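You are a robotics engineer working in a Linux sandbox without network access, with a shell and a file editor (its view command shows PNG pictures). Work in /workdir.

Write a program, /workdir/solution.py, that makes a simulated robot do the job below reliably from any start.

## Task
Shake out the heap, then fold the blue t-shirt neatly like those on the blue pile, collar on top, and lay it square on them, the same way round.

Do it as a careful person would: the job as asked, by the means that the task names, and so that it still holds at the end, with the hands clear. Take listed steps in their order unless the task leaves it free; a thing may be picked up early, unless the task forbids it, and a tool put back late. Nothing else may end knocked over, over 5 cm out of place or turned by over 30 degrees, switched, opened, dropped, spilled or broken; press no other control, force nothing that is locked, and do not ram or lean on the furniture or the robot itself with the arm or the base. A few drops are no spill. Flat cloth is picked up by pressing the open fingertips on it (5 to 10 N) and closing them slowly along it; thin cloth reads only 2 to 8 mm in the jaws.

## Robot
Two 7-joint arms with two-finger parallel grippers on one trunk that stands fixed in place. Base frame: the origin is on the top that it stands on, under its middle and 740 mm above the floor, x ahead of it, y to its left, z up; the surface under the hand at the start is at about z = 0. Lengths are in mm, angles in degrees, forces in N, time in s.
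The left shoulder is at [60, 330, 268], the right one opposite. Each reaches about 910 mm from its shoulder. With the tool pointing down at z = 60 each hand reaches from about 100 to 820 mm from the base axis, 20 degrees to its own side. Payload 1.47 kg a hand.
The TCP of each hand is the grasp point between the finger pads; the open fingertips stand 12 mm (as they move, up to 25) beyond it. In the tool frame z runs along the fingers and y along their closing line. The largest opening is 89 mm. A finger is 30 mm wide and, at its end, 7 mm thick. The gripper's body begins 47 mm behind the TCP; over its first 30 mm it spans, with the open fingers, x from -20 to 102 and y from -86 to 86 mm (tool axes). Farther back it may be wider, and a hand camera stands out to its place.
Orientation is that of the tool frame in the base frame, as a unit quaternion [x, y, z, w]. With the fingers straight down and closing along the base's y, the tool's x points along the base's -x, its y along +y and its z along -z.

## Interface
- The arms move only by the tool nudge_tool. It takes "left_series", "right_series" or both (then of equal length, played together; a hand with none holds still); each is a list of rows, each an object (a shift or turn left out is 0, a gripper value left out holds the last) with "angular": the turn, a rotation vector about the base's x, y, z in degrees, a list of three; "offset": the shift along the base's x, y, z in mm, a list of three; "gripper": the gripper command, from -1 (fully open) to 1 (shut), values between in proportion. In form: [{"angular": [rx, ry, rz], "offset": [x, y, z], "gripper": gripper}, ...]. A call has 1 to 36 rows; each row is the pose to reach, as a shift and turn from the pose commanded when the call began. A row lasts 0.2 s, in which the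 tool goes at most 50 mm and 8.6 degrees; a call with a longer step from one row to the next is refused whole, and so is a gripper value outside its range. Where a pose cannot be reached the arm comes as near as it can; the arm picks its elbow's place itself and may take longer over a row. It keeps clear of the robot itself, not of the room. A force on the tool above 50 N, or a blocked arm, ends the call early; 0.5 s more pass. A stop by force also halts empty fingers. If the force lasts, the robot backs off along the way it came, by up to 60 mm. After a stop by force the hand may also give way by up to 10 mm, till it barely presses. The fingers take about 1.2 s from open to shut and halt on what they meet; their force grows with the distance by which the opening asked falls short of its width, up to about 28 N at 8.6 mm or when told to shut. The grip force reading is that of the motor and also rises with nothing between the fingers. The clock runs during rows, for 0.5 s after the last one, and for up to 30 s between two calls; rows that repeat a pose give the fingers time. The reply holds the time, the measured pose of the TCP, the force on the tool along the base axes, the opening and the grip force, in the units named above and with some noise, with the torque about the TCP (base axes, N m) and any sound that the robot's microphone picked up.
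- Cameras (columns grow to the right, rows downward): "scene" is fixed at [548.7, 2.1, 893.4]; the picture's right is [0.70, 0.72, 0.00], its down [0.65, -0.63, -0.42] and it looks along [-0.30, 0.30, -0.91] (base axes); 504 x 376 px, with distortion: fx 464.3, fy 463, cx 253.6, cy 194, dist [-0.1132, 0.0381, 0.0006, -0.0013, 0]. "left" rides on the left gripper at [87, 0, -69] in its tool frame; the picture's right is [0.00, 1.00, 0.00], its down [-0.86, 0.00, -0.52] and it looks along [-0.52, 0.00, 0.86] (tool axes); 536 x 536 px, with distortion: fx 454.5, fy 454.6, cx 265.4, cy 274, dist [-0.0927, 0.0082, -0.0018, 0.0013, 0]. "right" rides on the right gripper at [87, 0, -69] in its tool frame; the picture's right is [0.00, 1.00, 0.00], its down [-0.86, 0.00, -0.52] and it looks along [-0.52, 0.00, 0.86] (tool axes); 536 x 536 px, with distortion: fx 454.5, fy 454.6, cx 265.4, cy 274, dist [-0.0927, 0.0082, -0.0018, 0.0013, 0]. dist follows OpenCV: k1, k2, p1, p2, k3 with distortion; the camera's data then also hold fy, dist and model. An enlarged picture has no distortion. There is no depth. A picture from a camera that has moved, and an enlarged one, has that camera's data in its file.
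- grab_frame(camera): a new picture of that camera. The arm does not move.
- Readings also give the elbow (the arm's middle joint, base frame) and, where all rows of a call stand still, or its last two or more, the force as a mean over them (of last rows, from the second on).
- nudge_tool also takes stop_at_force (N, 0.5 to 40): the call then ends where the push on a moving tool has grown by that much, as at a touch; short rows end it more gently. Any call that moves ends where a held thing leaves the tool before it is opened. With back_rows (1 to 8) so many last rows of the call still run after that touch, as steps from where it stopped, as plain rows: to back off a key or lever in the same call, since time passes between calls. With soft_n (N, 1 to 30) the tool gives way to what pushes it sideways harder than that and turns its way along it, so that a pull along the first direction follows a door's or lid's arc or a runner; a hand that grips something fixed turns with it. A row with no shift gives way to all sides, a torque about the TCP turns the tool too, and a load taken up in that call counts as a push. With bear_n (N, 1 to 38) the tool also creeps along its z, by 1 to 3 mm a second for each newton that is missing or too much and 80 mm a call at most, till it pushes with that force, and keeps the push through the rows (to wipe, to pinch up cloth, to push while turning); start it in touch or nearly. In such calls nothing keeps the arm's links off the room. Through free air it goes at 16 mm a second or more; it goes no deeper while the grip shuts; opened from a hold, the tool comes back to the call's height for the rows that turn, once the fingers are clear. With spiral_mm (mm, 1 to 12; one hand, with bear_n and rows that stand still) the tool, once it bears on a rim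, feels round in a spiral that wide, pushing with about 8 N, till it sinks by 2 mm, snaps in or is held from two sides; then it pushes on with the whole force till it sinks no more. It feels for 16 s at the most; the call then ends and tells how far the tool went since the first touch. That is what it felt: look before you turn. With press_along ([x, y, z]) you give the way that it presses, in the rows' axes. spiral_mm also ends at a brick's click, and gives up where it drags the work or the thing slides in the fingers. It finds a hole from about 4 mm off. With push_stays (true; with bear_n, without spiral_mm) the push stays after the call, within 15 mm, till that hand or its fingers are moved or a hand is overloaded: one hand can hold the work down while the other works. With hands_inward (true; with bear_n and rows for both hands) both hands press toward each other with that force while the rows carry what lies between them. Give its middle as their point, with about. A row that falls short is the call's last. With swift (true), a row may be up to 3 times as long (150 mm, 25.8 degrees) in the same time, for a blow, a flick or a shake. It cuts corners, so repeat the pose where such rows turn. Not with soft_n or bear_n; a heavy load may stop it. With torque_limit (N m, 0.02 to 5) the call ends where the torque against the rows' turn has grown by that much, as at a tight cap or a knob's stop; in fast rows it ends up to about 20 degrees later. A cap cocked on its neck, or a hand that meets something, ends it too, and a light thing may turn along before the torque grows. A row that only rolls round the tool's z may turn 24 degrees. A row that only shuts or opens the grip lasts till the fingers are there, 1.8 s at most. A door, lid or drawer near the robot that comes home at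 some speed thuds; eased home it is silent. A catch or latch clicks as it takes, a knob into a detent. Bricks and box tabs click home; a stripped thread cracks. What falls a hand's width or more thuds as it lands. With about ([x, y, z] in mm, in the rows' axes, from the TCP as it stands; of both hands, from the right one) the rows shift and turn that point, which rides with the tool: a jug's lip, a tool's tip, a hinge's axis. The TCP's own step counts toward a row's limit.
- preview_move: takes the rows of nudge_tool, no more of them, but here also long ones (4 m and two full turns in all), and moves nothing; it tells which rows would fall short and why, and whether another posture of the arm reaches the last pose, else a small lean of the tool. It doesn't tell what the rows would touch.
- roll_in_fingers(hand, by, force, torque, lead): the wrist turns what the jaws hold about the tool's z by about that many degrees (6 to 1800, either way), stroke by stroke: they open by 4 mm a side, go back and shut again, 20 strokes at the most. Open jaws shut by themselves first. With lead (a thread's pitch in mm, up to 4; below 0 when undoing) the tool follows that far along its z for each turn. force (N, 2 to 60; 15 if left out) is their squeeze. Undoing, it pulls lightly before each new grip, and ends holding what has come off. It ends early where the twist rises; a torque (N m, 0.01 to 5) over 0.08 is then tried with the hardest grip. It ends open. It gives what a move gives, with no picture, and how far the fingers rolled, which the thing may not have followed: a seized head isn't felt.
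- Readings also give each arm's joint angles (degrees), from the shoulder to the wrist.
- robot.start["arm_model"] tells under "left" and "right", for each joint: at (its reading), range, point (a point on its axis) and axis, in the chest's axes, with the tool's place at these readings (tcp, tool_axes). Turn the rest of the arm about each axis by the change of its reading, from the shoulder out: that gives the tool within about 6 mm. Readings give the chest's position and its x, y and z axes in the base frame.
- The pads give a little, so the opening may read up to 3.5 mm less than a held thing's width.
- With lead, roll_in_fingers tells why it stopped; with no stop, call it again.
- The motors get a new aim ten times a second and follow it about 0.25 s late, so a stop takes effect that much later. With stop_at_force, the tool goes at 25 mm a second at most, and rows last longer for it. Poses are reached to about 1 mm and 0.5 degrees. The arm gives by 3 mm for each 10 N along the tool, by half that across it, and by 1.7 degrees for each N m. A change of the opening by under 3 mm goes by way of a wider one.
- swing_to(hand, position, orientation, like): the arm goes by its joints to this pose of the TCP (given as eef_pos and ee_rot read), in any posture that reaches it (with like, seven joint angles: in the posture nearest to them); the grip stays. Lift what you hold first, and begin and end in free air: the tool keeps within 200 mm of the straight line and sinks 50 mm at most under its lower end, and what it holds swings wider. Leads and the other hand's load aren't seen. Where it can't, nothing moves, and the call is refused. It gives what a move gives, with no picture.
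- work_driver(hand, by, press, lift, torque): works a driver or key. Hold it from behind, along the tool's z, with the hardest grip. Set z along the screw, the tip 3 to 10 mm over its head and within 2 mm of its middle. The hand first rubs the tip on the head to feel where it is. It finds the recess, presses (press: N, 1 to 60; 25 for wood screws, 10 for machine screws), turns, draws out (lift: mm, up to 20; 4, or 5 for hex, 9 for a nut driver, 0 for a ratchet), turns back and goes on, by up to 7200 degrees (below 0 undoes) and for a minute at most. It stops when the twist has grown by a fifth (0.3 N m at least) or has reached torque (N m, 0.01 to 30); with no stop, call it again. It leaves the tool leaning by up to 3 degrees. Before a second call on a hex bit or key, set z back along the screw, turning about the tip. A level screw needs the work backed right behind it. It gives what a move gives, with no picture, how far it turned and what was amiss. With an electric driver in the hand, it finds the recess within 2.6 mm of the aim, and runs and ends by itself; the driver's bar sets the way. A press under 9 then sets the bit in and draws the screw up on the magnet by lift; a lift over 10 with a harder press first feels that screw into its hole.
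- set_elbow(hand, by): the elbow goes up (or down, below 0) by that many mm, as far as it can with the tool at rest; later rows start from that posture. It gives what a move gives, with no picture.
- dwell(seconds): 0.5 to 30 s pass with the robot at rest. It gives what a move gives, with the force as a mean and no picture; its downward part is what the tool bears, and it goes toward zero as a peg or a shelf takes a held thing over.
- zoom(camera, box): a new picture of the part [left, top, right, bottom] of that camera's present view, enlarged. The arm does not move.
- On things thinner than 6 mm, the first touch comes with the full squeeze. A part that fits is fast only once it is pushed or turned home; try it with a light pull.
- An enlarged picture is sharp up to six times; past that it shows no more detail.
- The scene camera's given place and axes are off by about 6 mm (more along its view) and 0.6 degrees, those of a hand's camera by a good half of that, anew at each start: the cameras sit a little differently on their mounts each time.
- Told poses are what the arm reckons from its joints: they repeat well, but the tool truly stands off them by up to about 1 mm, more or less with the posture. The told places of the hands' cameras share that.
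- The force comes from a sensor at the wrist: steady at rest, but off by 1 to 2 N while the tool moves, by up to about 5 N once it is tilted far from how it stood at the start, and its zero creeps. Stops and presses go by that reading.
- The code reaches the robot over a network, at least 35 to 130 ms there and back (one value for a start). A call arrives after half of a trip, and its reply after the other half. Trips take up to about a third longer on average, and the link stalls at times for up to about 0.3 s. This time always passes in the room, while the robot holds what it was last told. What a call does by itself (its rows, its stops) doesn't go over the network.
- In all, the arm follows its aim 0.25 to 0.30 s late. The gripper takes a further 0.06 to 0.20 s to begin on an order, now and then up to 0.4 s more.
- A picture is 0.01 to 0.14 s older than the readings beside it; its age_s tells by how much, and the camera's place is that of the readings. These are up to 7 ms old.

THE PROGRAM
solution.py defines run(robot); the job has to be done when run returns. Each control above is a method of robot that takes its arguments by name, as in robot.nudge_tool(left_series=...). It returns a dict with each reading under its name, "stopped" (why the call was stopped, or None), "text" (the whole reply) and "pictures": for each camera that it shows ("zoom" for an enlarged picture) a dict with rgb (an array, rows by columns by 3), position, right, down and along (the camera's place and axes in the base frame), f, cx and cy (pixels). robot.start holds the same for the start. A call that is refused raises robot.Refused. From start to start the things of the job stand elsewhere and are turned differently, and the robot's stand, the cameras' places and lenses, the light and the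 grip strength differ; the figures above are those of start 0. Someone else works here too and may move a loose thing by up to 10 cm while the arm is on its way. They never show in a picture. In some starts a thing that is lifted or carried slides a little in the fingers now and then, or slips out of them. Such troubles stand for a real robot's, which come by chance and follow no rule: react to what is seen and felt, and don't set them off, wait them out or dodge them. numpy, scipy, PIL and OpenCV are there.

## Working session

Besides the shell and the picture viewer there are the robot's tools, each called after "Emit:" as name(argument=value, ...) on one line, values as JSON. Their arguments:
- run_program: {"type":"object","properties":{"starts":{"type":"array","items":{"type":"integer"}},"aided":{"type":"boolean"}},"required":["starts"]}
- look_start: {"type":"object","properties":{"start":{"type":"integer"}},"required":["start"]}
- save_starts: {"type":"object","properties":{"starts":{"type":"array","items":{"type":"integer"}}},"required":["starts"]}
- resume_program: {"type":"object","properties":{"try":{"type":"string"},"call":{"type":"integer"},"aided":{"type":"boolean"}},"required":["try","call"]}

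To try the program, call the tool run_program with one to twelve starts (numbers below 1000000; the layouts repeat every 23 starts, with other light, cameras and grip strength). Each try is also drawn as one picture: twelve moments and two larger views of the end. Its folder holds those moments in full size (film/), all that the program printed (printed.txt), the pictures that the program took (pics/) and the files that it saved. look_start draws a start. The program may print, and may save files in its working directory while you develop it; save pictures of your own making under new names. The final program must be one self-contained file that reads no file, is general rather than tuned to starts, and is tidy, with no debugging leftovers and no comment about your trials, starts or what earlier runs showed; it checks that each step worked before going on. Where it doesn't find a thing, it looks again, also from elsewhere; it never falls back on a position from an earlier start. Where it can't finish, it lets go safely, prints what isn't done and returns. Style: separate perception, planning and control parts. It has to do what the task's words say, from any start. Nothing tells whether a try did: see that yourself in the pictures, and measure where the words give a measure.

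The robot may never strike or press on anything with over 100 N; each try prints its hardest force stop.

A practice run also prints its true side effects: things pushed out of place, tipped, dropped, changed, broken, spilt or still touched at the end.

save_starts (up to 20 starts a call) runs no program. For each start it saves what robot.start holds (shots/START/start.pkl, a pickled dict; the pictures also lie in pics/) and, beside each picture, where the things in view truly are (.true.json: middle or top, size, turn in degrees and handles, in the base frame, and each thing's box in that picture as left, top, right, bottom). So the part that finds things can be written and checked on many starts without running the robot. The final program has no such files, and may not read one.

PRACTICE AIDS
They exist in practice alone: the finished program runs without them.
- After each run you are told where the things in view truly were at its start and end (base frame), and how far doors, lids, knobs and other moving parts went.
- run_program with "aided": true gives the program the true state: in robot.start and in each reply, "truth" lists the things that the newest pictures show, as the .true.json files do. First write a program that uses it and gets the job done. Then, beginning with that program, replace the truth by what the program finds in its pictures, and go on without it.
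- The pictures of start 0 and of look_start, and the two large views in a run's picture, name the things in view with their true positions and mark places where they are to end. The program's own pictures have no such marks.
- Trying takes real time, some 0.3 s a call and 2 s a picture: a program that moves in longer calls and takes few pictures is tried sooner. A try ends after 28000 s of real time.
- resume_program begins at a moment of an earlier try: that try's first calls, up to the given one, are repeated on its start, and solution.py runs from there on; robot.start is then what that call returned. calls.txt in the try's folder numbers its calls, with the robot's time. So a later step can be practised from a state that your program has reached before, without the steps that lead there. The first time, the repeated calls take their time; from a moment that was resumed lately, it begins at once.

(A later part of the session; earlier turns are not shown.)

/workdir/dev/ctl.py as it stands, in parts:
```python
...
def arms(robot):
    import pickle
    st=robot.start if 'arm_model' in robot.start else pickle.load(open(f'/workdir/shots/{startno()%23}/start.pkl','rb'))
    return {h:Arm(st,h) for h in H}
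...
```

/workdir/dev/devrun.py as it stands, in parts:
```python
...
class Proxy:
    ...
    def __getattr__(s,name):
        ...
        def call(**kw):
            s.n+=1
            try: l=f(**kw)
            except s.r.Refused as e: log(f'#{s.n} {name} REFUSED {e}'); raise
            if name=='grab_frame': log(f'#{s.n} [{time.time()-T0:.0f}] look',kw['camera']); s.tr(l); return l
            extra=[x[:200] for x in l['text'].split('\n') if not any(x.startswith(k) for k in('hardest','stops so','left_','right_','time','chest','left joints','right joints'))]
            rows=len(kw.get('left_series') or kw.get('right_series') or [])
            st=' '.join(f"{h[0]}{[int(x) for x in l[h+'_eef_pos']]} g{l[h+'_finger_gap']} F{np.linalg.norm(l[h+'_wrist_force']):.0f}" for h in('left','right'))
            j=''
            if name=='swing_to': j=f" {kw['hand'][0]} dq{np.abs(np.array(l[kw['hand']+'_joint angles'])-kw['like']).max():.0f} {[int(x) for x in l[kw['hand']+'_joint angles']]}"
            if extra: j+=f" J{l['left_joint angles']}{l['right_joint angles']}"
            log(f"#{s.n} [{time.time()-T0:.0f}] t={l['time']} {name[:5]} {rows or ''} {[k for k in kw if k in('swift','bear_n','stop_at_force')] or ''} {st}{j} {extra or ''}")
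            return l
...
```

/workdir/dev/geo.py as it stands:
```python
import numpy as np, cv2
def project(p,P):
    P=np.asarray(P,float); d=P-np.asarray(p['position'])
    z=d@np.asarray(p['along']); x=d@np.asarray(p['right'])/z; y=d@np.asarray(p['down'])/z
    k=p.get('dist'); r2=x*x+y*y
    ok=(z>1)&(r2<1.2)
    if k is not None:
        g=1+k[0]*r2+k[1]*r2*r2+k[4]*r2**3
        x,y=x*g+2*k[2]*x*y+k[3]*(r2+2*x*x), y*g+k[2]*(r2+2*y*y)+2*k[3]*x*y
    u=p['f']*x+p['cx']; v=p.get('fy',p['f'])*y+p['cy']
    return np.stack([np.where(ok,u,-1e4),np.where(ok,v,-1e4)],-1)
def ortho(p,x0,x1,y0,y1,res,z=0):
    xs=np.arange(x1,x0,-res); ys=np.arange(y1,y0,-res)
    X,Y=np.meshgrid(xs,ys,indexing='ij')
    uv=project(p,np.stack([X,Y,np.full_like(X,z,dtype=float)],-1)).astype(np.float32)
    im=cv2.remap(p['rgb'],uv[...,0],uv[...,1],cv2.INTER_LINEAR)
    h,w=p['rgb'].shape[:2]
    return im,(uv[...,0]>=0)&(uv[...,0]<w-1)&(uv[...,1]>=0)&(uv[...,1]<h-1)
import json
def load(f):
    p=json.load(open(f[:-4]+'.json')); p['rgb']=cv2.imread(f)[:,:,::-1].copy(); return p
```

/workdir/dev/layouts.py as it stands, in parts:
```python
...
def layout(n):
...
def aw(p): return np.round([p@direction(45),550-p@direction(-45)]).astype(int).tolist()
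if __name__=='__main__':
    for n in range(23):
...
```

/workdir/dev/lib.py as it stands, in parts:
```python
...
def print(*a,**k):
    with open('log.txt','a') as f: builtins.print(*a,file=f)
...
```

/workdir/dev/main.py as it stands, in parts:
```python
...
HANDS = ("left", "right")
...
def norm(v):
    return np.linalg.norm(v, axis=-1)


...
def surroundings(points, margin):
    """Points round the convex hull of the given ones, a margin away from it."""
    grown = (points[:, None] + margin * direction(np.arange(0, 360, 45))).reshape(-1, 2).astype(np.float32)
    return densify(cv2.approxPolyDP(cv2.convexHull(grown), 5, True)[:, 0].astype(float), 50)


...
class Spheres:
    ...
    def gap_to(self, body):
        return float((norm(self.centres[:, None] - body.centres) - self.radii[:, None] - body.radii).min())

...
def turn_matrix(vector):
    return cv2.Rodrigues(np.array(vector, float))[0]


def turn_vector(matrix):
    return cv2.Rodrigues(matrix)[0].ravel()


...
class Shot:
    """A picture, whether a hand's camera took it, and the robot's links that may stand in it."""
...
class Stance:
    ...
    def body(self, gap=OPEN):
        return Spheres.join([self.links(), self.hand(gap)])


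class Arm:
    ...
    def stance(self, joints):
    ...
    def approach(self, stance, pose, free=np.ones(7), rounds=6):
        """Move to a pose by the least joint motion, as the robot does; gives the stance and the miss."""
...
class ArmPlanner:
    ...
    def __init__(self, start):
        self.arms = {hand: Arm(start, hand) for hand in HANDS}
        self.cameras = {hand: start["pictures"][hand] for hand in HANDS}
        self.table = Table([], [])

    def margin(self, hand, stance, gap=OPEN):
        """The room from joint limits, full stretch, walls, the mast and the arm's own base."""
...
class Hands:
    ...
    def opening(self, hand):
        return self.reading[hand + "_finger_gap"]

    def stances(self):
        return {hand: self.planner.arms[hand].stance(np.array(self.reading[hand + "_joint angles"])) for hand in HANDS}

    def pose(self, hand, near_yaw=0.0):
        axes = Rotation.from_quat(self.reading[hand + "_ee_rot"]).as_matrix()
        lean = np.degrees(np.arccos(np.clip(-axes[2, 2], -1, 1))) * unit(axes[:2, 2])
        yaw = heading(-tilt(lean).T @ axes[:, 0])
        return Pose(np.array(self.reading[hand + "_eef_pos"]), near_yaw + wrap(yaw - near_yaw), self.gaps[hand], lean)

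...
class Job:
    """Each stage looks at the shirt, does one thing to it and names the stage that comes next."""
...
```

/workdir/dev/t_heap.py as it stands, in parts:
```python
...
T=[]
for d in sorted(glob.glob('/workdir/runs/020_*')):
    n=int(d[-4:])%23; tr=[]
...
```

```bash
cd /workdir; ls runs/012_start71/pics runs/017_start71/pics | grep png | tr '\n' ' '; cat > dev/mock.py <<'EOF'
from layouts import *
import main
from geo import load
class Fake:
    class Refused(Exception): pass
    def __init__(s,st,pl):
        s.start=st; s.pl=pl; s.st={h:pl.arms[h].stance(np.array(st[h+'_joint angles'])) for h in HANDS}; s.g={h:89 for h in HANDS}; s.t=0; s.minm=999; s.log=True
    def reply(s):
        r={'stopped':None}
        for h in HANDS:
            r.update({h+'_eef_pos':s.st[h].tcp.tolist(),h+'_ee_rot':Rotation.from_matrix(s.st[h].axes).as_quat().tolist(),h+'_joint angles':s.st[h].joints.tolist(),h+'_finger_gap':max(s.g[h],4),h+'_wrist_force':[0,0,0]})
        return r
    def nudge_tool(s,**k):
        o=dict(s.st); n=max(len(k.get(h+'_series',[])) for h in HANDS); m=999; assert n<=36; prev={h:(np.zeros(3),np.eye(3)) for h in HANDS}
        for i in range(n):
            for h in HANDS:
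                if h+'_series' in k:
                    r=k[h+'_series'][i]; off=np.array(r.get('offset',[0,0,0])); M=turn_matrix(np.radians(r.get('angular',[0,0,0]))); f=3 if k.get('swift') else 1
                    assert norm(off-prev[h][0])<=50*f and np.degrees(norm(turn_vector(M@prev[h][1].T)))<=8.6*f; prev[h]=(off,M)
                    P=type('P',(),dict(position=o[h].tcp+off,axes=M@o[h].axes)); s.st[h],miss=s.pl.arms[h].approach(s.st[h],P,rounds=20); s.g[h]=(1-r['gripper'])*44.5
                    m=min(m,s.pl.margin(h,s.st[h],s.g[h]))
            m=min(m,s.st['left'].body(s.g['left']).gap_to(s.st['right'].body(s.g['right'])))
        s.t+=n*.2+.5; s.minm=min(s.minm,m)
        if s.log: print(f'   nudge {n} m{m:.0f}',[s.st[h].tcp.round().astype(int).tolist() for h in HANDS])
        return s.reply()
    def swing_to(s,hand,position,orientation,like):
        d=np.abs(s.st[hand].joints-like).max(); s.t+=.8+d/48; s.st[hand]=s.pl.arms[hand].stance(np.array(like))
        if s.log: print('   swing',hand,round(d),np.round(position).astype(int).tolist(),np.round(like).astype(int).tolist())
        return s.reply()
    def grab_frame(s,camera): return {'pictures':{camera:s.pic}}
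if __name__=='__main__':
    st,pl,pile,heap=layout(2); R=Fake(st,pl); J=Job(R); J.planner.table=pl.table; J.pile=pile; J.shakes=1
    main.differs=lambda *a:False; J.measure_pile=lambda:None
    osh=J.hands.shot; J.hands.shot=lambda c:Shot(R.pic,False)
    J.region=surroundings(np.array([[400.,100]]),200)
    def do(stage,f):
        R.pic=load('/workdir/runs/'+f); J.patch=None; t=time.time(); n=stage(); print('==',f,'->',n and n.__name__,round(time.time()-t,1),'t',round(R.t))
    g=lambda d:sorted(glob.glob(f'/workdir/runs/{d}/pics/*left.png'))
    J.shakes=0; do(J.spread,'020_start2302/pics/007_right.png')
    do(J.spread,'019_start531/pics/017_left.png'); do(J.spread,'019_start531/pics/031_left.png'); do(J.fold_side,'019_start531/pics/031_left.png')
    a=g('012_start71'); print(a); do(J.fold_side,a[-2][14:]); do(J.fold_half,a[-1][14:]); a=g('017_start71'); do(J.transfer,a[-2][14:]); do(J.inspect,a[-1][14:])
EOF
cd dev; python3 mock.py
```

```text
035_left.png 043_left.png 052_left.png 054_left.png 066_left.png 071_scene.png 073_scene.png 078_left.png    swing left 142 [368, 122, 376] [34, -45, 0, 142, 0, 52, 0]
   swing right 37 [436, -193, 240] [20, -14, 0, 129, 0, 64, -134]
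spread: area 27 hem None print False
  plan ('left', 'right') (0, 0) 32
   nudge 1 m12 [[368, 122, 376], [436, -193, 240]]
   swing left 50 [534, 346, 169] [-2, 5, 0, 122, 0, 54, -6]
   swing right 57 [520, 124, 169] [45, 38, 0, 73, 0, 69, -131]
   nudge 4 m61 [[534, 346, 30], [520, 124, 30]]
   nudge 9 m72 [[534, 346, 30], [520, 124, 30]]
pinch {'left': 4, 'right': 4}
   nudge 12 m58 [[510, 251, 449], [302, -20, 449]]
   nudge 5 m34 [[570, 330, 449], [242, -99, 449]]
   nudge 12 m39 [[561, 318, 449], [251, -87, 449]]
   nudge 15 m32 [[712, 202, 34], [401, -203, 34]]
   nudge 6 m23 [[712, 202, 165], [401, -203, 165]]
== 020_start2302/pics/007_right.png -> spread 2.6 t 26
   swing left 61 [443, 66, 555] [35, -17, 0, 92, 0, 74, 0]
   swing right 21 [332, -231, 240] [20, -37, 0, 147, 0, 70, -117]
   nudge 1 m109 [[443, 66, 555], [332, -231, 240]]
spread: area 97 hem 303 print True
  plan ('left', 'right') (0, 0) 20
   nudge 1 m59 [[443, 66, 555], [332, -231, 240]]
   swing left 71 [399, 196, 169] [22, -16, 0, 144, 0, 52, 71]
   swing right 126 [225, -8, 169] [47, -17, 15, 144, 6, 53, 9]
   nudge 4 m103 [[399, 196, 30], [225, -8, 30]]
   nudge 9 m103 [[399, 196, 30], [225, -8, 30]]
pinch {'left': 4, 'right': 4}
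   nudge 13 m36 [[480, 169, 499], [291, -20, 499]]
   nudge 12 m36 [[480, 169, 499], [291, -20, 499]]
   nudge 11 m20 [[625, 24, 34], [436, -165, 34]]
   nudge 6 m25 [[625, 24, 165], [436, -165, 165]]
== 019_start531/pics/017_left.png -> spread 0.6 t 50
   swing left 120 [374, 108, 556] [22, -26, 0, 97, 22, 87, -43]
   swing right 30 [332, -231, 240] [20, -37, 0, 147, 0, 70, -22]
   nudge 1 m125 [[374, 108, 556], [332, -231, 240]]
spread: area 147 hem 296 print False
  flat? length 436 misfit 2.8 sleeves [1.02 1.14] Frame(origin=array([230.2133386 , 225.48028751]), angle=np.float64(-45.78582544943504))
== 019_start531/pics/031_left.png -> fold_side 0.2 t 56
   swing left 32 [460, 330, 240] [0, -14, 0, 129, 0, 64, -43]
   swing right 55 [360, 26, 555] [50, -17, 0, 92, 0, 74, 0]
   nudge 1 m108 [[460, 330, 240], [360, 26, 555]]
side: misfit 2.5 Frame(origin=array([228.65668499, 223.55891653]), angle=np.float64(-45.352104690698866))
  cuff [106. 226.] corner [412. 144.]
  plan ('left', 'right') (0, 180) 31
   nudge 1 m108 [[460, 330, 240], [360, 26, 555]]
   swing left 12 [464, 307, 169] [3, -8, 0, 136, 0, 52, -42]
   swing right 107 [621, 32, 169] [42, 45, -15, 63, 11, 74, -107]
   nudge 4 m32 [[464, 307, 30], [621, 32, 30]]
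   nudge 9 m33 [[464, 307, 30], [621, 32, 30]]
pinch {'left': 4, 'right': 4}
   nudge 14 m34 [[283, 128, 36], [545, -43, 36]]
   nudge 7 m35 [[262, 107, 165], [523, -64, 165]]
== 019_start531/pics/031_left.png -> fold_side 0.4 t 73
['/workdir/runs/012_start71/pics/035_left.png', '/workdir/runs/012_start71/pics/043_left.png', '/workdir/runs/012_start71/pics/052_left.png']
   swing left 25 [350, 330, 240] [0, -37, 0, 147, 0, 70, -9]
   swing right 109 [360, 26, 555] [50, -17, 0, 92, 0, 74, 0]
   nudge 1 m108 [[350, 330, 240], [360, 26, 555]]
side: misfit 1.6 Frame(origin=array([235.49495173, 206.73224378]), angle=np.float64(-41.42574784499584))
  cuff [152. 184.] corner [415. 145.]
  plan ('left', 'right') (180, 0) 11
   nudge 1 m108 [[350, 330, 240], [360, 26, 555]]
   swing left 65 [227, -32, 169] [65, -9, 0, 137, 0, 52, 24]
   swing right 117 [451, -177, 169] [21, -5, 0, 133, 0, 52, -117]
   nudge 4 m12 [[227, -32, 30], [451, -177, 30]]
   nudge 9 m12 [[227, -32, 30], [451, -177, 30]]
pinch {'left': 4, 'right': 4}
   nudge 14 m11 [[340, 96, 36], [522, -95, 36]]
   nudge 7 m11 [[360, 119, 165], [542, -73, 165]]
== 012_start71/pics/043_left.png -> fold_half 0.5 t 93
   swing left 25 [371, 60, 475] [41, -33, 0, 118, 0, 64, 0]
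   swing right 32 [436, -193, 240] [20, -14, 0, 129, 0, 64, -110]
   nudge 1 m164 [[371, 60, 475], [436, -193, 240]]
half: strip 442 197 out 5 [(60, 96, 89), (130, 97, 96), (200, 97, 97), (300, 98, 99), (400, 101, 96)]
  plan ('left', 'right') (180, 180) -28
  plan ('left', 'right') (180, 180) -3
  plan ('left', 'right') (180, 180) 2
  grips [array([431.,  74.]), array([439., -74.])]
   nudge 1 m12 [[371, 60, 475], [436, -193, 240]]
   swing left 75 [597, -36, 169] [30, 42, 0, 67, 12, 75, 73]
   swing right 77 [495, -157, 169] [20, -3, 0, 134, 9, 39, -33]
   nudge 4 m3 [[598, -37, 31], [496, -157, 31]]
   nudge 9 m9 [[598, -37, 31], [496, -157, 31]]
pinch {'left': 4, 'right': 4}
   nudge 17 m23 [[338, 210, 48], [223, 100, 48]]
   nudge 7 m41 [[322, 225, 165], [207, 116, 165]]
== 012_start71/pics/052_left.png -> transfer 1.5 t 112
   swing right 34 [366, -73, 240] [40, -14, 0, 129, 0, 64, 32]
   swing left 57 [281, 150, 376] [39, -65, 0, 150, 0, 64, 0]
   nudge 1 m110 [[281, 150, 376], [366, -73, 240]]
transfer: bundle 214 213 out 3 Frame(origin=array([234.74791915, 205.08984859]), angle=np.float64(-44.92574784499584))
  plan ('left',) (180,) 107
   nudge 1 m110 [[281, 150, 376], [366, -73, 240]]
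   swing left 85 [377, 64, 168] [40, -6, 0, 134, 0, 52, 85]
   swing right 23 [205, -79, 240] [60, -37, 0, 147, 0, 70, 32]
   nudge 4 m67 [[377, 64, 32], [205, -79, 240]]
   nudge 9 m73 [[377, 64, 32], [205, -79, 240]]
pinch {'left': 4}
   nudge 22 m67 [[530, 365, 264], [205, -79, 240]]
   nudge 16 m107 [[350, 545, 80], [205, -79, 240]]
   nudge 5 m107 [[350, 545, 170], [205, -79, 240]]
== 017_start71/pics/066_left.png -> inspect 0.5 t 134
   swing left 46 [369, 475, 376] [-25, -52, 0, 145, 0, 56, 0]
   nudge 1 m128 [[369, 475, 376], [205, -79, 240]]
inspect: box 234 200 5.5 s 3.0 33.0 t -17.0 17.0 emblem [154.  -0.]
== 017_start71/pics/078_left.png -> None 0.1 t 137
```

```bash
cd /workdir; ls; ls dev dev/parts; cat solution.py; cat dev/variant.py; cat dev/devrun.py; cat dev/build.sh; wc -l dev/parts/*
```

```text
dev
pics
runs
shots
solution.py
start0
view
dev:
__pycache__
build.sh
ctl.py
devrun.py
fitik.py
geo.py
kin.py
layouts.py
lib.py
main.py
mock.py
mont.py
ov.py
parts
sheet.py
sheet2.py
t_flat.py
t_heap.py
t_m.py
t_mast.py
t_pile.py
t_table.py
t_wall.py
variant.py

dev/parts:
a_head.py
b_perception.py
c_arms.py
d_cloth.py
e_control.py
f_job.py
import sys; sys.path.insert(0,'/workdir/dev')
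from devrun import run
class Stop(BaseException): pass
def apply(m,run,start,log):
    def grasp(self,grips,plan):
        patch=self.patch; goals=dict(zip(plan.hands,plan.stances))
        self.hands.set_gaps({h:g.gap for h,g in zip(plan.hands,grips)}); self.hands.travel(goals)
        for hand, grip in zip(plan.hands, grips):
            log('differs',m.differs(patch, m.TopView(self.hands.shot(hand), grip.xy, 70, patch.view.height), grip.xy))
        raise Stop
    m.Job.grasp=grasp; m.Job.ROUNDS=4
import os,time,builtins,traceback,shutil,numpy as np
shutil.copy('/workdir/dev/main.py','main_used.py')
import main
T0=time.time()
def log(*a):
    with open('log.txt','a') as f: builtins.print(*a,file=f)
main.print=lambda *a:log('>>',*a)
def runno(): return int(os.getcwd().split('/')[-1].split('_')[0])
def startno(): return int(os.getcwd().split('start')[-1].split('_')[0])
class Proxy:
    def __init__(s,r): s.r=r; s.start=r.start; s.Refused=r.Refused; s.n=0; s.seen=None; s.tr(r.start)
    def tr(s,l):
        for t in l.get('truth',[]) or []:
            if t['name']=='blue t-shirt':
                k={k:v for k,v in t.items() if k not in('name','box')}
                if k!=s.seen: log('   T',k); s.seen=k
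            elif t['name']=='folded blue t-shirt' and t['centre'][2]>25:
                k=(t['centre'],t['yaw'])
                if k!=getattr(s,'pile',None) if 'pile' in s.__dict__ else True: log('   P',k); s.pile=k
    def __getattr__(s,name):
        f=getattr(s.r,name)
        def call(**kw):
            s.n+=1
            try: l=f(**kw)
            except s.r.Refused as e: log(f'#{s.n} {name} REFUSED {e}'); raise
            if name=='grab_frame': log(f'#{s.n} [{time.time()-T0:.0f}] look',kw['camera']); s.tr(l); return l
            extra=[x[:200] for x in l['text'].split('\n') if not any(x.startswith(k) for k in('hardest','stops so','left_','right_','time','chest','left joints','right joints'))]
            rows=len(kw.get('left_series') or kw.get('right_series') or [])
            st=' '.join(f"{h[0]}{[int(x) for x in l[h+'_eef_pos']]} g{l[h+'_finger_gap']} F{np.linalg.norm(l[h+'_wrist_force']):.0f}" for h in('left','right'))
            j=''
            if name=='swing_to': j=f" {kw['hand'][0]} dq{np.abs(np.array(l[kw['hand']+'_joint angles'])-kw['like']).max():.0f} {[int(x) for x in l[kw['hand']+'_joint angles']]}"
            if extra: j+=f" J{l['left_joint angles']}{l['right_joint angles']}"
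            log(f"#{s.n} [{time.time()-T0:.0f}] t={l['time']} {name[:5]} {rows or ''} {[k for k in kw if k in('swift','bear_n','stop_at_force')] or ''} {st}{j} {extra or ''}")
            return l
        return call
def run(robot):
    try:
        import variant; variant.apply(main,runno(),startno(),log)
        main.run(Proxy(robot))
    except variant.Stop: pass
    except Exception: log(traceback.format_exc()); builtins.print(traceback.format_exc()[-300:])
#!/bin/bash
cd /workdir/dev; cat parts/*.py > main.py
  185 dev/parts/a_head.py
  279 dev/parts/b_perception.py
  264 dev/parts/c_arms.py
  171 dev/parts/d_cloth.py
  133 dev/parts/e_control.py
  387 dev/parts/f_job.py
 1419 total
```

```bash
cd /workdir/dev/parts; cat a_head.py b_perception.py
```

```text
"""Shake out a heaped t-shirt, fold it and lay it on the pile of folded ones.

Lengths are in mm and angles in degrees, in the robot's base frame. Places on the shirt are given as
(s, t): s runs from the neck toward the hem and t across from the middle line.
"""
import itertools
from dataclasses import dataclass, field, replace

import cv2
import numpy as np
from scipy import ndimage, optimize
from scipy.spatial.transform import Rotation

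HANDS = ("left", "right")
OPEN = 89.0
CAMERA_IN_TOOL = np.array([87.0, 0.0, -69.0])
CAMERA_TILT = 31.1

# The t-shirt lying flat: half of its outline from the neck to the hem.
SHIRT_LENGTH = 445.0
SHIRT_HALF_WIDTH = 160.0
HALF_OUTLINE = np.array([(0, 50), (42, 131), (108, 244), (190, 195), (183, 160), (SHIRT_LENGTH, 160)])
OUTLINE = np.vstack([HALF_OUTLINE, HALF_OUTLINE[::-1] * [1, -1]])


class Setback(Exception):
    """A step did not work; the job goes on from a new look."""


# ---------------------------------------------------------------------------------------------------
# Geometry
# ---------------------------------------------------------------------------------------------------

def norm(v):
    return np.linalg.norm(v, axis=-1)


def unit(v):
    return np.asarray(v, float) / max(norm(v), 1e-9)


def heading(v):
    return float(np.degrees(np.arctan2(v[1], v[0])))


def direction(angle):
    return np.stack([np.cos(np.radians(angle)), np.sin(np.radians(angle))], -1)


def wrap(angle):
    return (angle + 180.0) % 360.0 - 180.0


def other(hand):
    return HANDS[1 - HANDS.index(hand)]


def lifted(xy, z):
    xy = np.asarray(xy, float)
    return np.concatenate([xy, np.full(xy.shape[:-1] + (1,), float(z))], -1)


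def densify(polygon, step):
    """Points along a closed polygon, at most step apart."""
    sides = zip(polygon, np.roll(polygon, -1, 0))
    return np.vstack([np.linspace(a, b, int(norm(b - a) / step) + 1, endpoint=False) for a, b in sides])


def surroundings(points, margin):
    """Points round the convex hull of the given ones, a margin away from it."""
    grown = (points[:, None] + margin * direction(np.arange(0, 360, 45))).reshape(-1, 2).astype(np.float32)
    return densify(cv2.approxPolyDP(cv2.convexHull(grown), 5, True)[:, 0].astype(float), 50)


@dataclass
class Frame:
    """Axes on the table: s along the angle, t to the left of it."""
    origin: np.ndarray
    angle: float

    @property
    def along(self):
        return direction(self.angle)

    @property
    def across(self):
        return direction(self.angle + 90.0)

    def at(self, s, t):
        return self.origin + s * self.along + t * self.across

    def world(self, points):
        return self.origin + np.asarray(points, float) @ np.array([self.along, self.across])

    def local(self, points):
        return (np.asarray(points, float) - self.origin) @ np.array([self.along, self.across]).T


@dataclass
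class Box:
    """A rectangle on the table: from the frame's origin along s, and to both sides of it."""
    frame: Frame
    length: float
    width: float
    height: float = 0.0

    @property
    def centre(self):
        return self.frame.at(self.length / 2, 0)

    def corners(self, margin=0.0):
        a, b, t = -margin, self.length + margin, self.width / 2 + margin
        return self.frame.world([(a, -t), (b, -t), (b, t), (a, t)])

    def distance(self, points):
        """How far the points lie outside (below zero: inside)."""
        over = np.abs(self.frame.local(points) - [self.length / 2, 0]) - [self.length / 2, self.width / 2]
        return norm(np.maximum(over, 0)) + np.minimum(over.max(-1), 0)


@dataclass
class Spheres:
    """A body roughly filled with spheres."""
    centres: np.ndarray
    radii: np.ndarray

    @staticmethod
    def join(parts):
        return Spheres(np.vstack([p.centres for p in parts]), np.concatenate([p.radii for p in parts]))

    def gap_to(self, body):
        return float((norm(self.centres[:, None] - body.centres) - self.radii[:, None] - body.radii).min())

    def gap_to_sight(self, eye, points):
        """For each point, how far the line of sight to it passes the spheres."""
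        rays, centres = points - eye, self.centres - eye
        length2 = (rays ** 2).sum(-1)[..., None]
        inner = rays @ centres.T
        share = np.clip(inner / length2, 0, 1)
        distance2 = (centres ** 2).sum(-1) - 2 * share * inner + share ** 2 * length2
        return (np.sqrt(np.maximum(distance2, 0)) - self.radii).min(-1)


@dataclass
class Pose:
    """A hand's pose: its TCP, its turn about the vertical, how far its fingers lean and how far they open."""
    position: np.ndarray
    yaw: float
    gap: float
    lean: np.ndarray = field(default_factory=lambda: np.zeros(2))

    @property
    def axes(self):
        return tilt(self.lean) @ turn_matrix([0, 0, np.radians(self.yaw)]) @ np.diag([-1.0, 1.0, -1.0])

    def moved(self, xy=(0, 0), z=0.0, **changes):
        return replace(self, position=self.position + [xy[0], xy[1], z], **changes)

    def toward(self, goal, share):
        pairs = zip((self.position, self.yaw, self.gap, self.lean), (goal.position, goal.yaw, goal.gap, goal.lean))
        return Pose(*(a + (b - a) * share for a, b in pairs))

    def turn_to(self, goal):
        return float(np.hypot(goal.yaw - self.yaw, norm(goal.lean - self.lean)))


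def turn_matrix(vector):
    return cv2.Rodrigues(np.array(vector, float))[0]


def turn_vector(matrix):
    return cv2.Rodrigues(matrix)[0].ravel()


def tilt(lean):
    return turn_matrix(np.radians([lean[1], -lean[0], 0.0]))


def fingertips(xy, z, closing, gap=0.0, lean=(0.0, 0.0)):
    """The pose with the fingertips at a place, closing along a heading. They reach farther as they shut."""
    pose = Pose(lifted(xy, z), closing - 90.0, gap, np.array(lean, float))
    beyond_tcp = np.sqrt(55.0 ** 2 - (gap / 2 - 9.0) ** 2) - 30.0
    return replace(pose, position=pose.position - beyond_tcp * pose.axes[:, 2])


# ---------------------------------------------------------------------------------------------------
# Perception
# ---------------------------------------------------------------------------------------------------

@dataclass
class Shot:
    """A picture, whether a hand's camera took it, and the robot's links that may stand in it."""
    picture: dict
    on_hand: bool
    links: Spheres = None

    def project(self, points):
        """Pixels of points in space, and whether each is in view (open fingers hide two corners)."""
        camera = self.picture
        rays = np.asarray(points, float) - camera["position"]
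        depth = np.maximum(rays @ camera["along"], 1e-3)
        x, y = rays @ camera["right"] / depth, rays @ camera["down"] / depth
        r2 = np.minimum(x * x + y * y, 1.5)
        k1, k2, p1, p2, k3 = camera.get("dist", np.zeros(5))
        gain = 1 + r2 * (k1 + r2 * (k2 + r2 * k3))
        u = camera["cx"] + camera["f"] * (x * gain + 2 * p1 * x * y + p2 * (r2 + 2 * x * x))
        v = camera["cy"] + camera.get("fy", camera["f"]) * (y * gain + 2 * p2 * x * y + p1 * (r2 + 2 * y * y))
        rows, columns = camera["rgb"].shape[:2]
        seen = (r2 < 1.5) & (u > 1) & (u < columns - 2) & (v > 1) & (v < rows - 2)
        if self.on_hand:
            seen &= (np.abs(x) < np.maximum(0.33, 0.46 - 0.33 * y)) | (y < 0.15)
        return u, v, seen


def wood_colour(picture):
    """The table's colour in this picture: the median of its warm, but not orange, pixels."""
    pixels = cv2.resize(picture["rgb"], None, fx=0.25, fy=0.25, interpolation=cv2.INTER_AREA).reshape(-1, 3) + 1.0
    warmth = np.log(pixels[:, 0] / pixels[:, 2])
    usable = (warmth < 1.0) & (pixels[:, 0] > 60)
    warm = usable & (warmth > np.percentile(warmth[usable], 85) - 0.12) if usable.any() else ~usable
    return np.median(pixels[warm], 0)


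class TopView:
    """A picture redrawn as seen from straight above on a level plane, and sorted by colour."""

    def __init__(self, shot, centre, half, height=0.0, cell=2.0):
        self.shot, self.cell, self.height = shot, cell, height
        picture = shot.picture
        self.corner = np.asarray(centre, float) - half
        self.camera = np.asarray(picture["position"], float)
        steps = np.arange(0.0, 2 * half, cell)
        self.xy = self.corner + np.stack(np.meshgrid(steps, steps), -1)
        u, v, self.seen = shot.project(lifted(self.xy, height))
        if shot.links is not None:
            gaps = shot.links.gap_to_sight(self.camera, lifted(self.xy[2::4, 2::4], height))
            self.seen &= cv2.resize(gaps, self.seen.shape) > 0
        source = cv2.GaussianBlur(picture["rgb"].astype(np.float32), (0, 0), 0.4 * cell) + 1.0
        self.rgb = cv2.remap(source, u.astype(np.float32), v.astype(np.float32), cv2.INTER_LINEAR,
                             borderMode=cv2.BORDER_REPLICATE)
        red, green, blue = np.moveaxis(self.rgb / wood_colour(picture), -1, 0)
        self.warmth = np.log(red / blue)
        self.brightness = red
        self.blue = self.seen & (self.warmth < -0.65) & (green > 1.35 * red) & (blue > 0.25)
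        self.orange = self.seen & (self.warmth > 0.3) & (red > 1.12 * green) & (red > 0.6)

    def cells(self, points):
        return (np.asarray(points, float) - self.corner) / self.cell

    def sample(self, image, points):
        x, y = np.moveaxis(self.cells(points), -1, 0)
        return ndimage.map_coordinates(image.astype(np.float32), [y, x], order=1, mode="nearest")

    def disk(self, radius):
        size = 2 * max(1, round(radius / self.cell)) + 1
        return cv2.getStructuringElement(cv2.MORPH_ELLIPSE, (size, size))

    def patches(self, allowed):
        """The pieces of blue cloth, print included, the largest first."""
        mask = cv2.morphologyEx((self.blue & allowed).astype(np.uint8), cv2.MORPH_OPEN, self.disk(2))
        orange = (self.orange & allowed).astype(np.uint8)
        mask = cv2.morphologyEx(mask | orange, cv2.MORPH_CLOSE, self.disk(4))
        mask |= cv2.morphologyEx(mask, cv2.MORPH_CLOSE, self.disk(24)) & cv2.dilate(orange, self.disk(24))
        labels, count = ndimage.label(ndimage.binary_fill_holes(mask))
        found = [labels == i + 1 for i in range(count)]
        found = [Patch(self, m) for m in found if (m & self.blue).sum() * self.cell ** 2 > 2500]
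        return sorted(found, key=lambda patch: -patch.area)


class Patch:
    """One connected piece of cloth in a top view."""

    def __init__(self, view, mask):
        self.view, self.mask = view, mask
        self.points = view.xy[mask]
        self.area = len(self.points) * view.cell ** 2
        self.centre = self.points.mean(0)
        contours = cv2.findContours(mask.astype(np.uint8), cv2.RETR_EXTERNAL, cv2.CHAIN_APPROX_NONE)[0]
        self.outline = max(contours, key=len)[:, 0] * view.cell + view.corner
        inside = ndimage.distance_transform_edt(np.pad(mask, 1))[1:-1, 1:-1]
        self.depth = np.where(mask, inside - 0.5, 0.5 - ndimage.distance_transform_edt(~mask)) * view.cell
        self.whole = bool(np.all(view.seen[(self.depth > -6) & (self.depth <= 0)])
                          and not (mask[[0, -1]].any() or mask[:, [0, -1]].any()))
        pale = cv2.blur((mask & ~view.blue & (self.depth > 5) & (view.brightness > 0.7)).astype(np.float32), (3, 3)) > 0.4
        orange = cv2.morphologyEx((mask & view.orange).astype(np.uint8), cv2.MORPH_CLOSE, view.disk(8))
        self.emblem = view.xy[orange > 0]
        self.lettering = view.xy[pale & (cv2.dilate(orange, view.disk(12)) == 0)]

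    def depth_at(self, points):
        """How far the points lie inside the cloth (below zero: outside)."""
        return self.view.sample(self.depth, points)

    def shows_print(self):
        return (len(self.emblem) + len(self.lettering)) * self.view.cell ** 2 > 300

    def extreme(self, way, band=6.0):
        """The middle of the part of the outline that lies farthest along a direction."""
        reach = self.outline @ way
        return self.outline[reach > reach.max() - band].mean(0)

    def corners(self, tolerance=7.0):
        """The outline's convex corners."""
        polygon = cv2.approxPolyDP(self.outline.astype(np.float32), tolerance, True)[:, 0].astype(float)
        ring = 20.0 * direction(np.arange(0, 360, 15))
        return [p for p in polygon if (self.depth_at(p + ring) > 0).mean() < 0.42]


@dataclass
class Table:
    """The table top as half planes (outward normal, offset); walls are the edges with no drop behind."""
    edges: list
    walls: list

    def inside(self, points):
        return np.min([offset - points @ normal for normal, offset in self.edges], 0)

    def wall_distance(self, points):
        return np.min([offset - points @ normal for normal, offset in self.walls]
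                      + [np.full(points.shape[:-1], 1e4)], 0)


def find_table(shots):
    """Fit a rectangle to what looks like wood, and tell walls (bright) from drops to the floor (dark)."""
    views = [TopView(shot, (250, 0), 1000, cell=8.0) for shot in shots]
    scores = [np.where(v.seen & ~v.blue & (v.brightness > 0.22), np.clip((v.warmth + 0.15) / 0.05, -1, 1), np.nan)
              for v in views]
    judged = np.isfinite(scores)
    wood = np.where(judged, scores, -1).max(0)
    share = np.nansum(scores, 0) / np.maximum(judged.sum(0), 1)
    known = judged.any(0)
    points, score = views[0].xy[known], (0.6 * wood + 0.4 * share)[known]

    def best_rectangle(angle):
        bins = np.arange(-1500, 1500, 6.0)
        frame = Frame(np.zeros(2), angle)
        counts = np.histogram2d(*frame.local(points).T, bins=(bins, bins), weights=score)[0]
        middle = int(np.searchsorted(bins, 0))
        spans = [slice(middle - 40, middle + 40)] * 2
        for axis in (0, 1) * 3:
            profile = counts[:, spans[1]].sum(1) if axis == 0 else counts[spans[0]].sum(0)
            total = np.r_[0, np.cumsum(profile + 1e-3)]
            end = int(np.argmax(total - np.minimum.accumulate(total)))
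            spans[axis] = slice(int(np.argmin(total[:end + 1])), end)
        edges = [(direction(angle + turn), offset) for turn, offset in (
            (0, bins[spans[0].stop]), (180, -bins[spans[0].start]),
            (90, bins[spans[1].stop]), (270, -bins[spans[1].start]))]
        return counts[spans[0], spans[1]].sum(), angle, edges

    rough = max(map(best_rectangle, np.arange(0, 90, 3.0)), key=lambda fit: fit[0])[1]
    edges = max(map(best_rectangle, rough + np.arange(-2, 2.1, 0.5)), key=lambda fit: fit[0])[2]
    walls = []
    for i, (normal, offset) in enumerate(edges):
        beyond = views[0].xy @ normal - offset
        strip = (beyond > 15) & (beyond < 90) & (Table(edges[:i] + edges[i + 1:], []).inside(views[0].xy) > 0)
        shades = np.concatenate([v.brightness[strip & v.seen] for v in views])
        if len(shades) > 300 and np.median(shades) > 0.76:
            walls.append((normal, offset))
    return Table(edges, walls)


def fit_box(patch, angle, spread=12.0):
    """The rectangle along the patch's straight edges, with its s axis near the given angle."""
    def edges_at(turn):
        local = Frame(patch.centre, turn).local(patch.outline)
        size = np.ptp(local, axis=0)
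        middle = (local.max(0) + local.min(0)) / 2
        found, scatter = [], 0.0
        for axis, sign in itertools.product((0, 1), (-1, 1)):
            on_edge = ((np.abs(local[:, 1 - axis] - middle[1 - axis]) < 0.36 * size[1 - axis])
                       & (sign * (local[:, axis] - middle[axis]) > 0))
            values = sign * local[on_edge, axis] if on_edge.any() else size[axis:axis + 1] / 2
            neckline = axis == 0 and sign < 0
            found.append(sign * (np.percentile(values, 90 if neckline else 50) + patch.view.cell / 2))
            scatter += 0.0 if neckline else np.abs(values - np.median(values)).mean()
        return scatter, turn, found

    _, turn, (top, bottom, right, left) = min(map(edges_at, angle + np.arange(-spread, spread + 0.1, 0.5)),
                                              key=lambda fit: fit[0])
    return Box(Frame(Frame(patch.centre, turn).at(top, (left + right) / 2), turn), bottom - top, left - right)


def folded_shirt(patch):
    """The box of a folded shirt that lies print up, s from the collar on; None if the patch is no such thing."""
    if min(len(patch.emblem), len(patch.lettering)) * patch.view.cell ** 2 < 500:
        return None
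    box = fit_box(patch, heading(patch.lettering.mean(0) - patch.emblem.mean(0)))
    filled = 0.85 < patch.area / (box.length * box.width) < 1.12
    return replace(box, height=patch.view.height) if filled and 1.0 < box.length / box.width < 1.5 else None


def emblem_height(first, second):
    """The emblem's height from two views of it: where the two lines of sight come nearest."""
    rows, values = [], []
    for patch in (first, second):
        ray = unit(lifted(emblem_centre(patch), patch.view.height) - patch.view.camera)
        rows.append(np.eye(3) - np.outer(ray, ray))
        values.append(rows[-1] @ patch.view.camera)
    return float(np.linalg.lstsq(np.vstack(rows), np.concatenate(values), rcond=None)[0][2])


def emblem_centre(patch):
    moments = cv2.moments(cv2.convexHull(patch.emblem.astype(np.float32)))
    return np.array([moments["m10"], moments["m01"]]) / moments["m00"]


def find_hem(patch):
    """A frame at the middle of the hem with s pointing out of the shirt, and the hem's width; or None."""
    across, side = np.linspace(-0.9, 0.9, 15), np.linspace(-150, -15, 10)
    marks = np.vstack([patch.emblem, patch.lettering])
    best, lowest = None, 17.0
    for a, b in itertools.permutations(patch.corners(), 2):
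        frame, width = Frame((a + b) / 2, heading(a - b) - 90), norm(a - b)
        if not 0.82 < width / (2 * SHIRT_HALF_WIDTH) < 1.1 or patch.depth_at(frame.at(-80, 0)[None])[0] < 40:
            continue
        bulge = patch.depth_at(frame.world(np.c_[0 * across, across * width / 2]))
        misfits = [np.abs(bulge - np.clip(bulge[7], -22, 22) * (1 - across ** 2)).mean()]
        for sign in (1, -1):
            misfits.append(min(np.abs(patch.depth_at(frame.world(np.c_[side, sign * width / 2 + slant * side]))).mean()
                               for slant in np.linspace(-0.15, 0.15, 5)))
        mirrored = frame.world(frame.local(patch.points[::7]) * [1, -1])
        cost = np.mean(misfits) + 40 * (patch.depth_at(mirrored) < -10).mean()
        if patch.shows_print():
            s, t = frame.local(marks.mean(0))
            cost += 0.1 * abs(t) + 0.1 * max(0.0, s + 170)
        if cost < lowest:
            best, lowest = (frame, width), cost
    return best


def differs(patch, view, xy):
    """Whether a new view shows the cloth round a place otherwise than the patch has it."""
    depth = patch.depth_at(view.xy)
    wood = view.seen & (np.abs(view.warmth) < 0.15) & (view.brightness > 0.5)
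    changed = (norm(view.xy - xy) < 60) & ((view.blue & (depth < -16)) | (wood & (depth > 16)))
    return changed.sum() * view.cell ** 2 > 500


def fit_shirt(patch, guess, open_sides=(1, -1)):
    """Fit the shirt's neck, and the shoulders and seams of its open sides; gives its frame and the misfit."""
    neck = np.vstack([np.linspace((4, 10), (0, 50), 4), np.linspace((4, 58), (12, 73), 2)])
    flank = np.vstack([np.linspace((20, 89), (42, 131), 4),
                       np.linspace((220, SHIRT_HALF_WIDTH), (390, SHIRT_HALF_WIDTH), 10)])
    model = np.vstack([neck, neck * [1, -1]] + [flank * [1, side] for side in open_sides])
    fit = optimize.least_squares(lambda x: patch.depth_at(Frame(x[:2] - 1000, x[2] - 1000).world(model)),
                                 np.r_[guess.origin, guess.angle] + 1000, loss="soft_l1", f_scale=4.0,
                                 x_scale=[1, 1, 0.3], diff_step=3e-4)
    return Frame(fit.x[:2] - 1000, fit.x[2] - 1000), float(np.abs(fit.fun).mean())


def sleeve_share(patch, frame, side):
    """How much of a sleeve lies out beside the body."""
    flat = sum(cv2.pointPolygonTest(OUTLINE.astype(np.float32), (s, t), False) > 0
               for s in range(2, 260, 4) for t in range(172, 260, 4))
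    s, t = (frame.local(patch.points) * [1, side]).T
    return ((t > 170) & (s < 260)).sum() * patch.view.cell ** 2 / (16 * flat)


def edge_along(patch, start, way, span=14.0):
    """How far the cloth reaches from a point along a heading, over a finger's width."""
    ahead, aside = Frame(start, way).local(patch.outline).T
    near = (np.abs(aside) < span) & (ahead > 0)
    return float(np.percentile(ahead[near], 70)) if near.any() else 0.0
```

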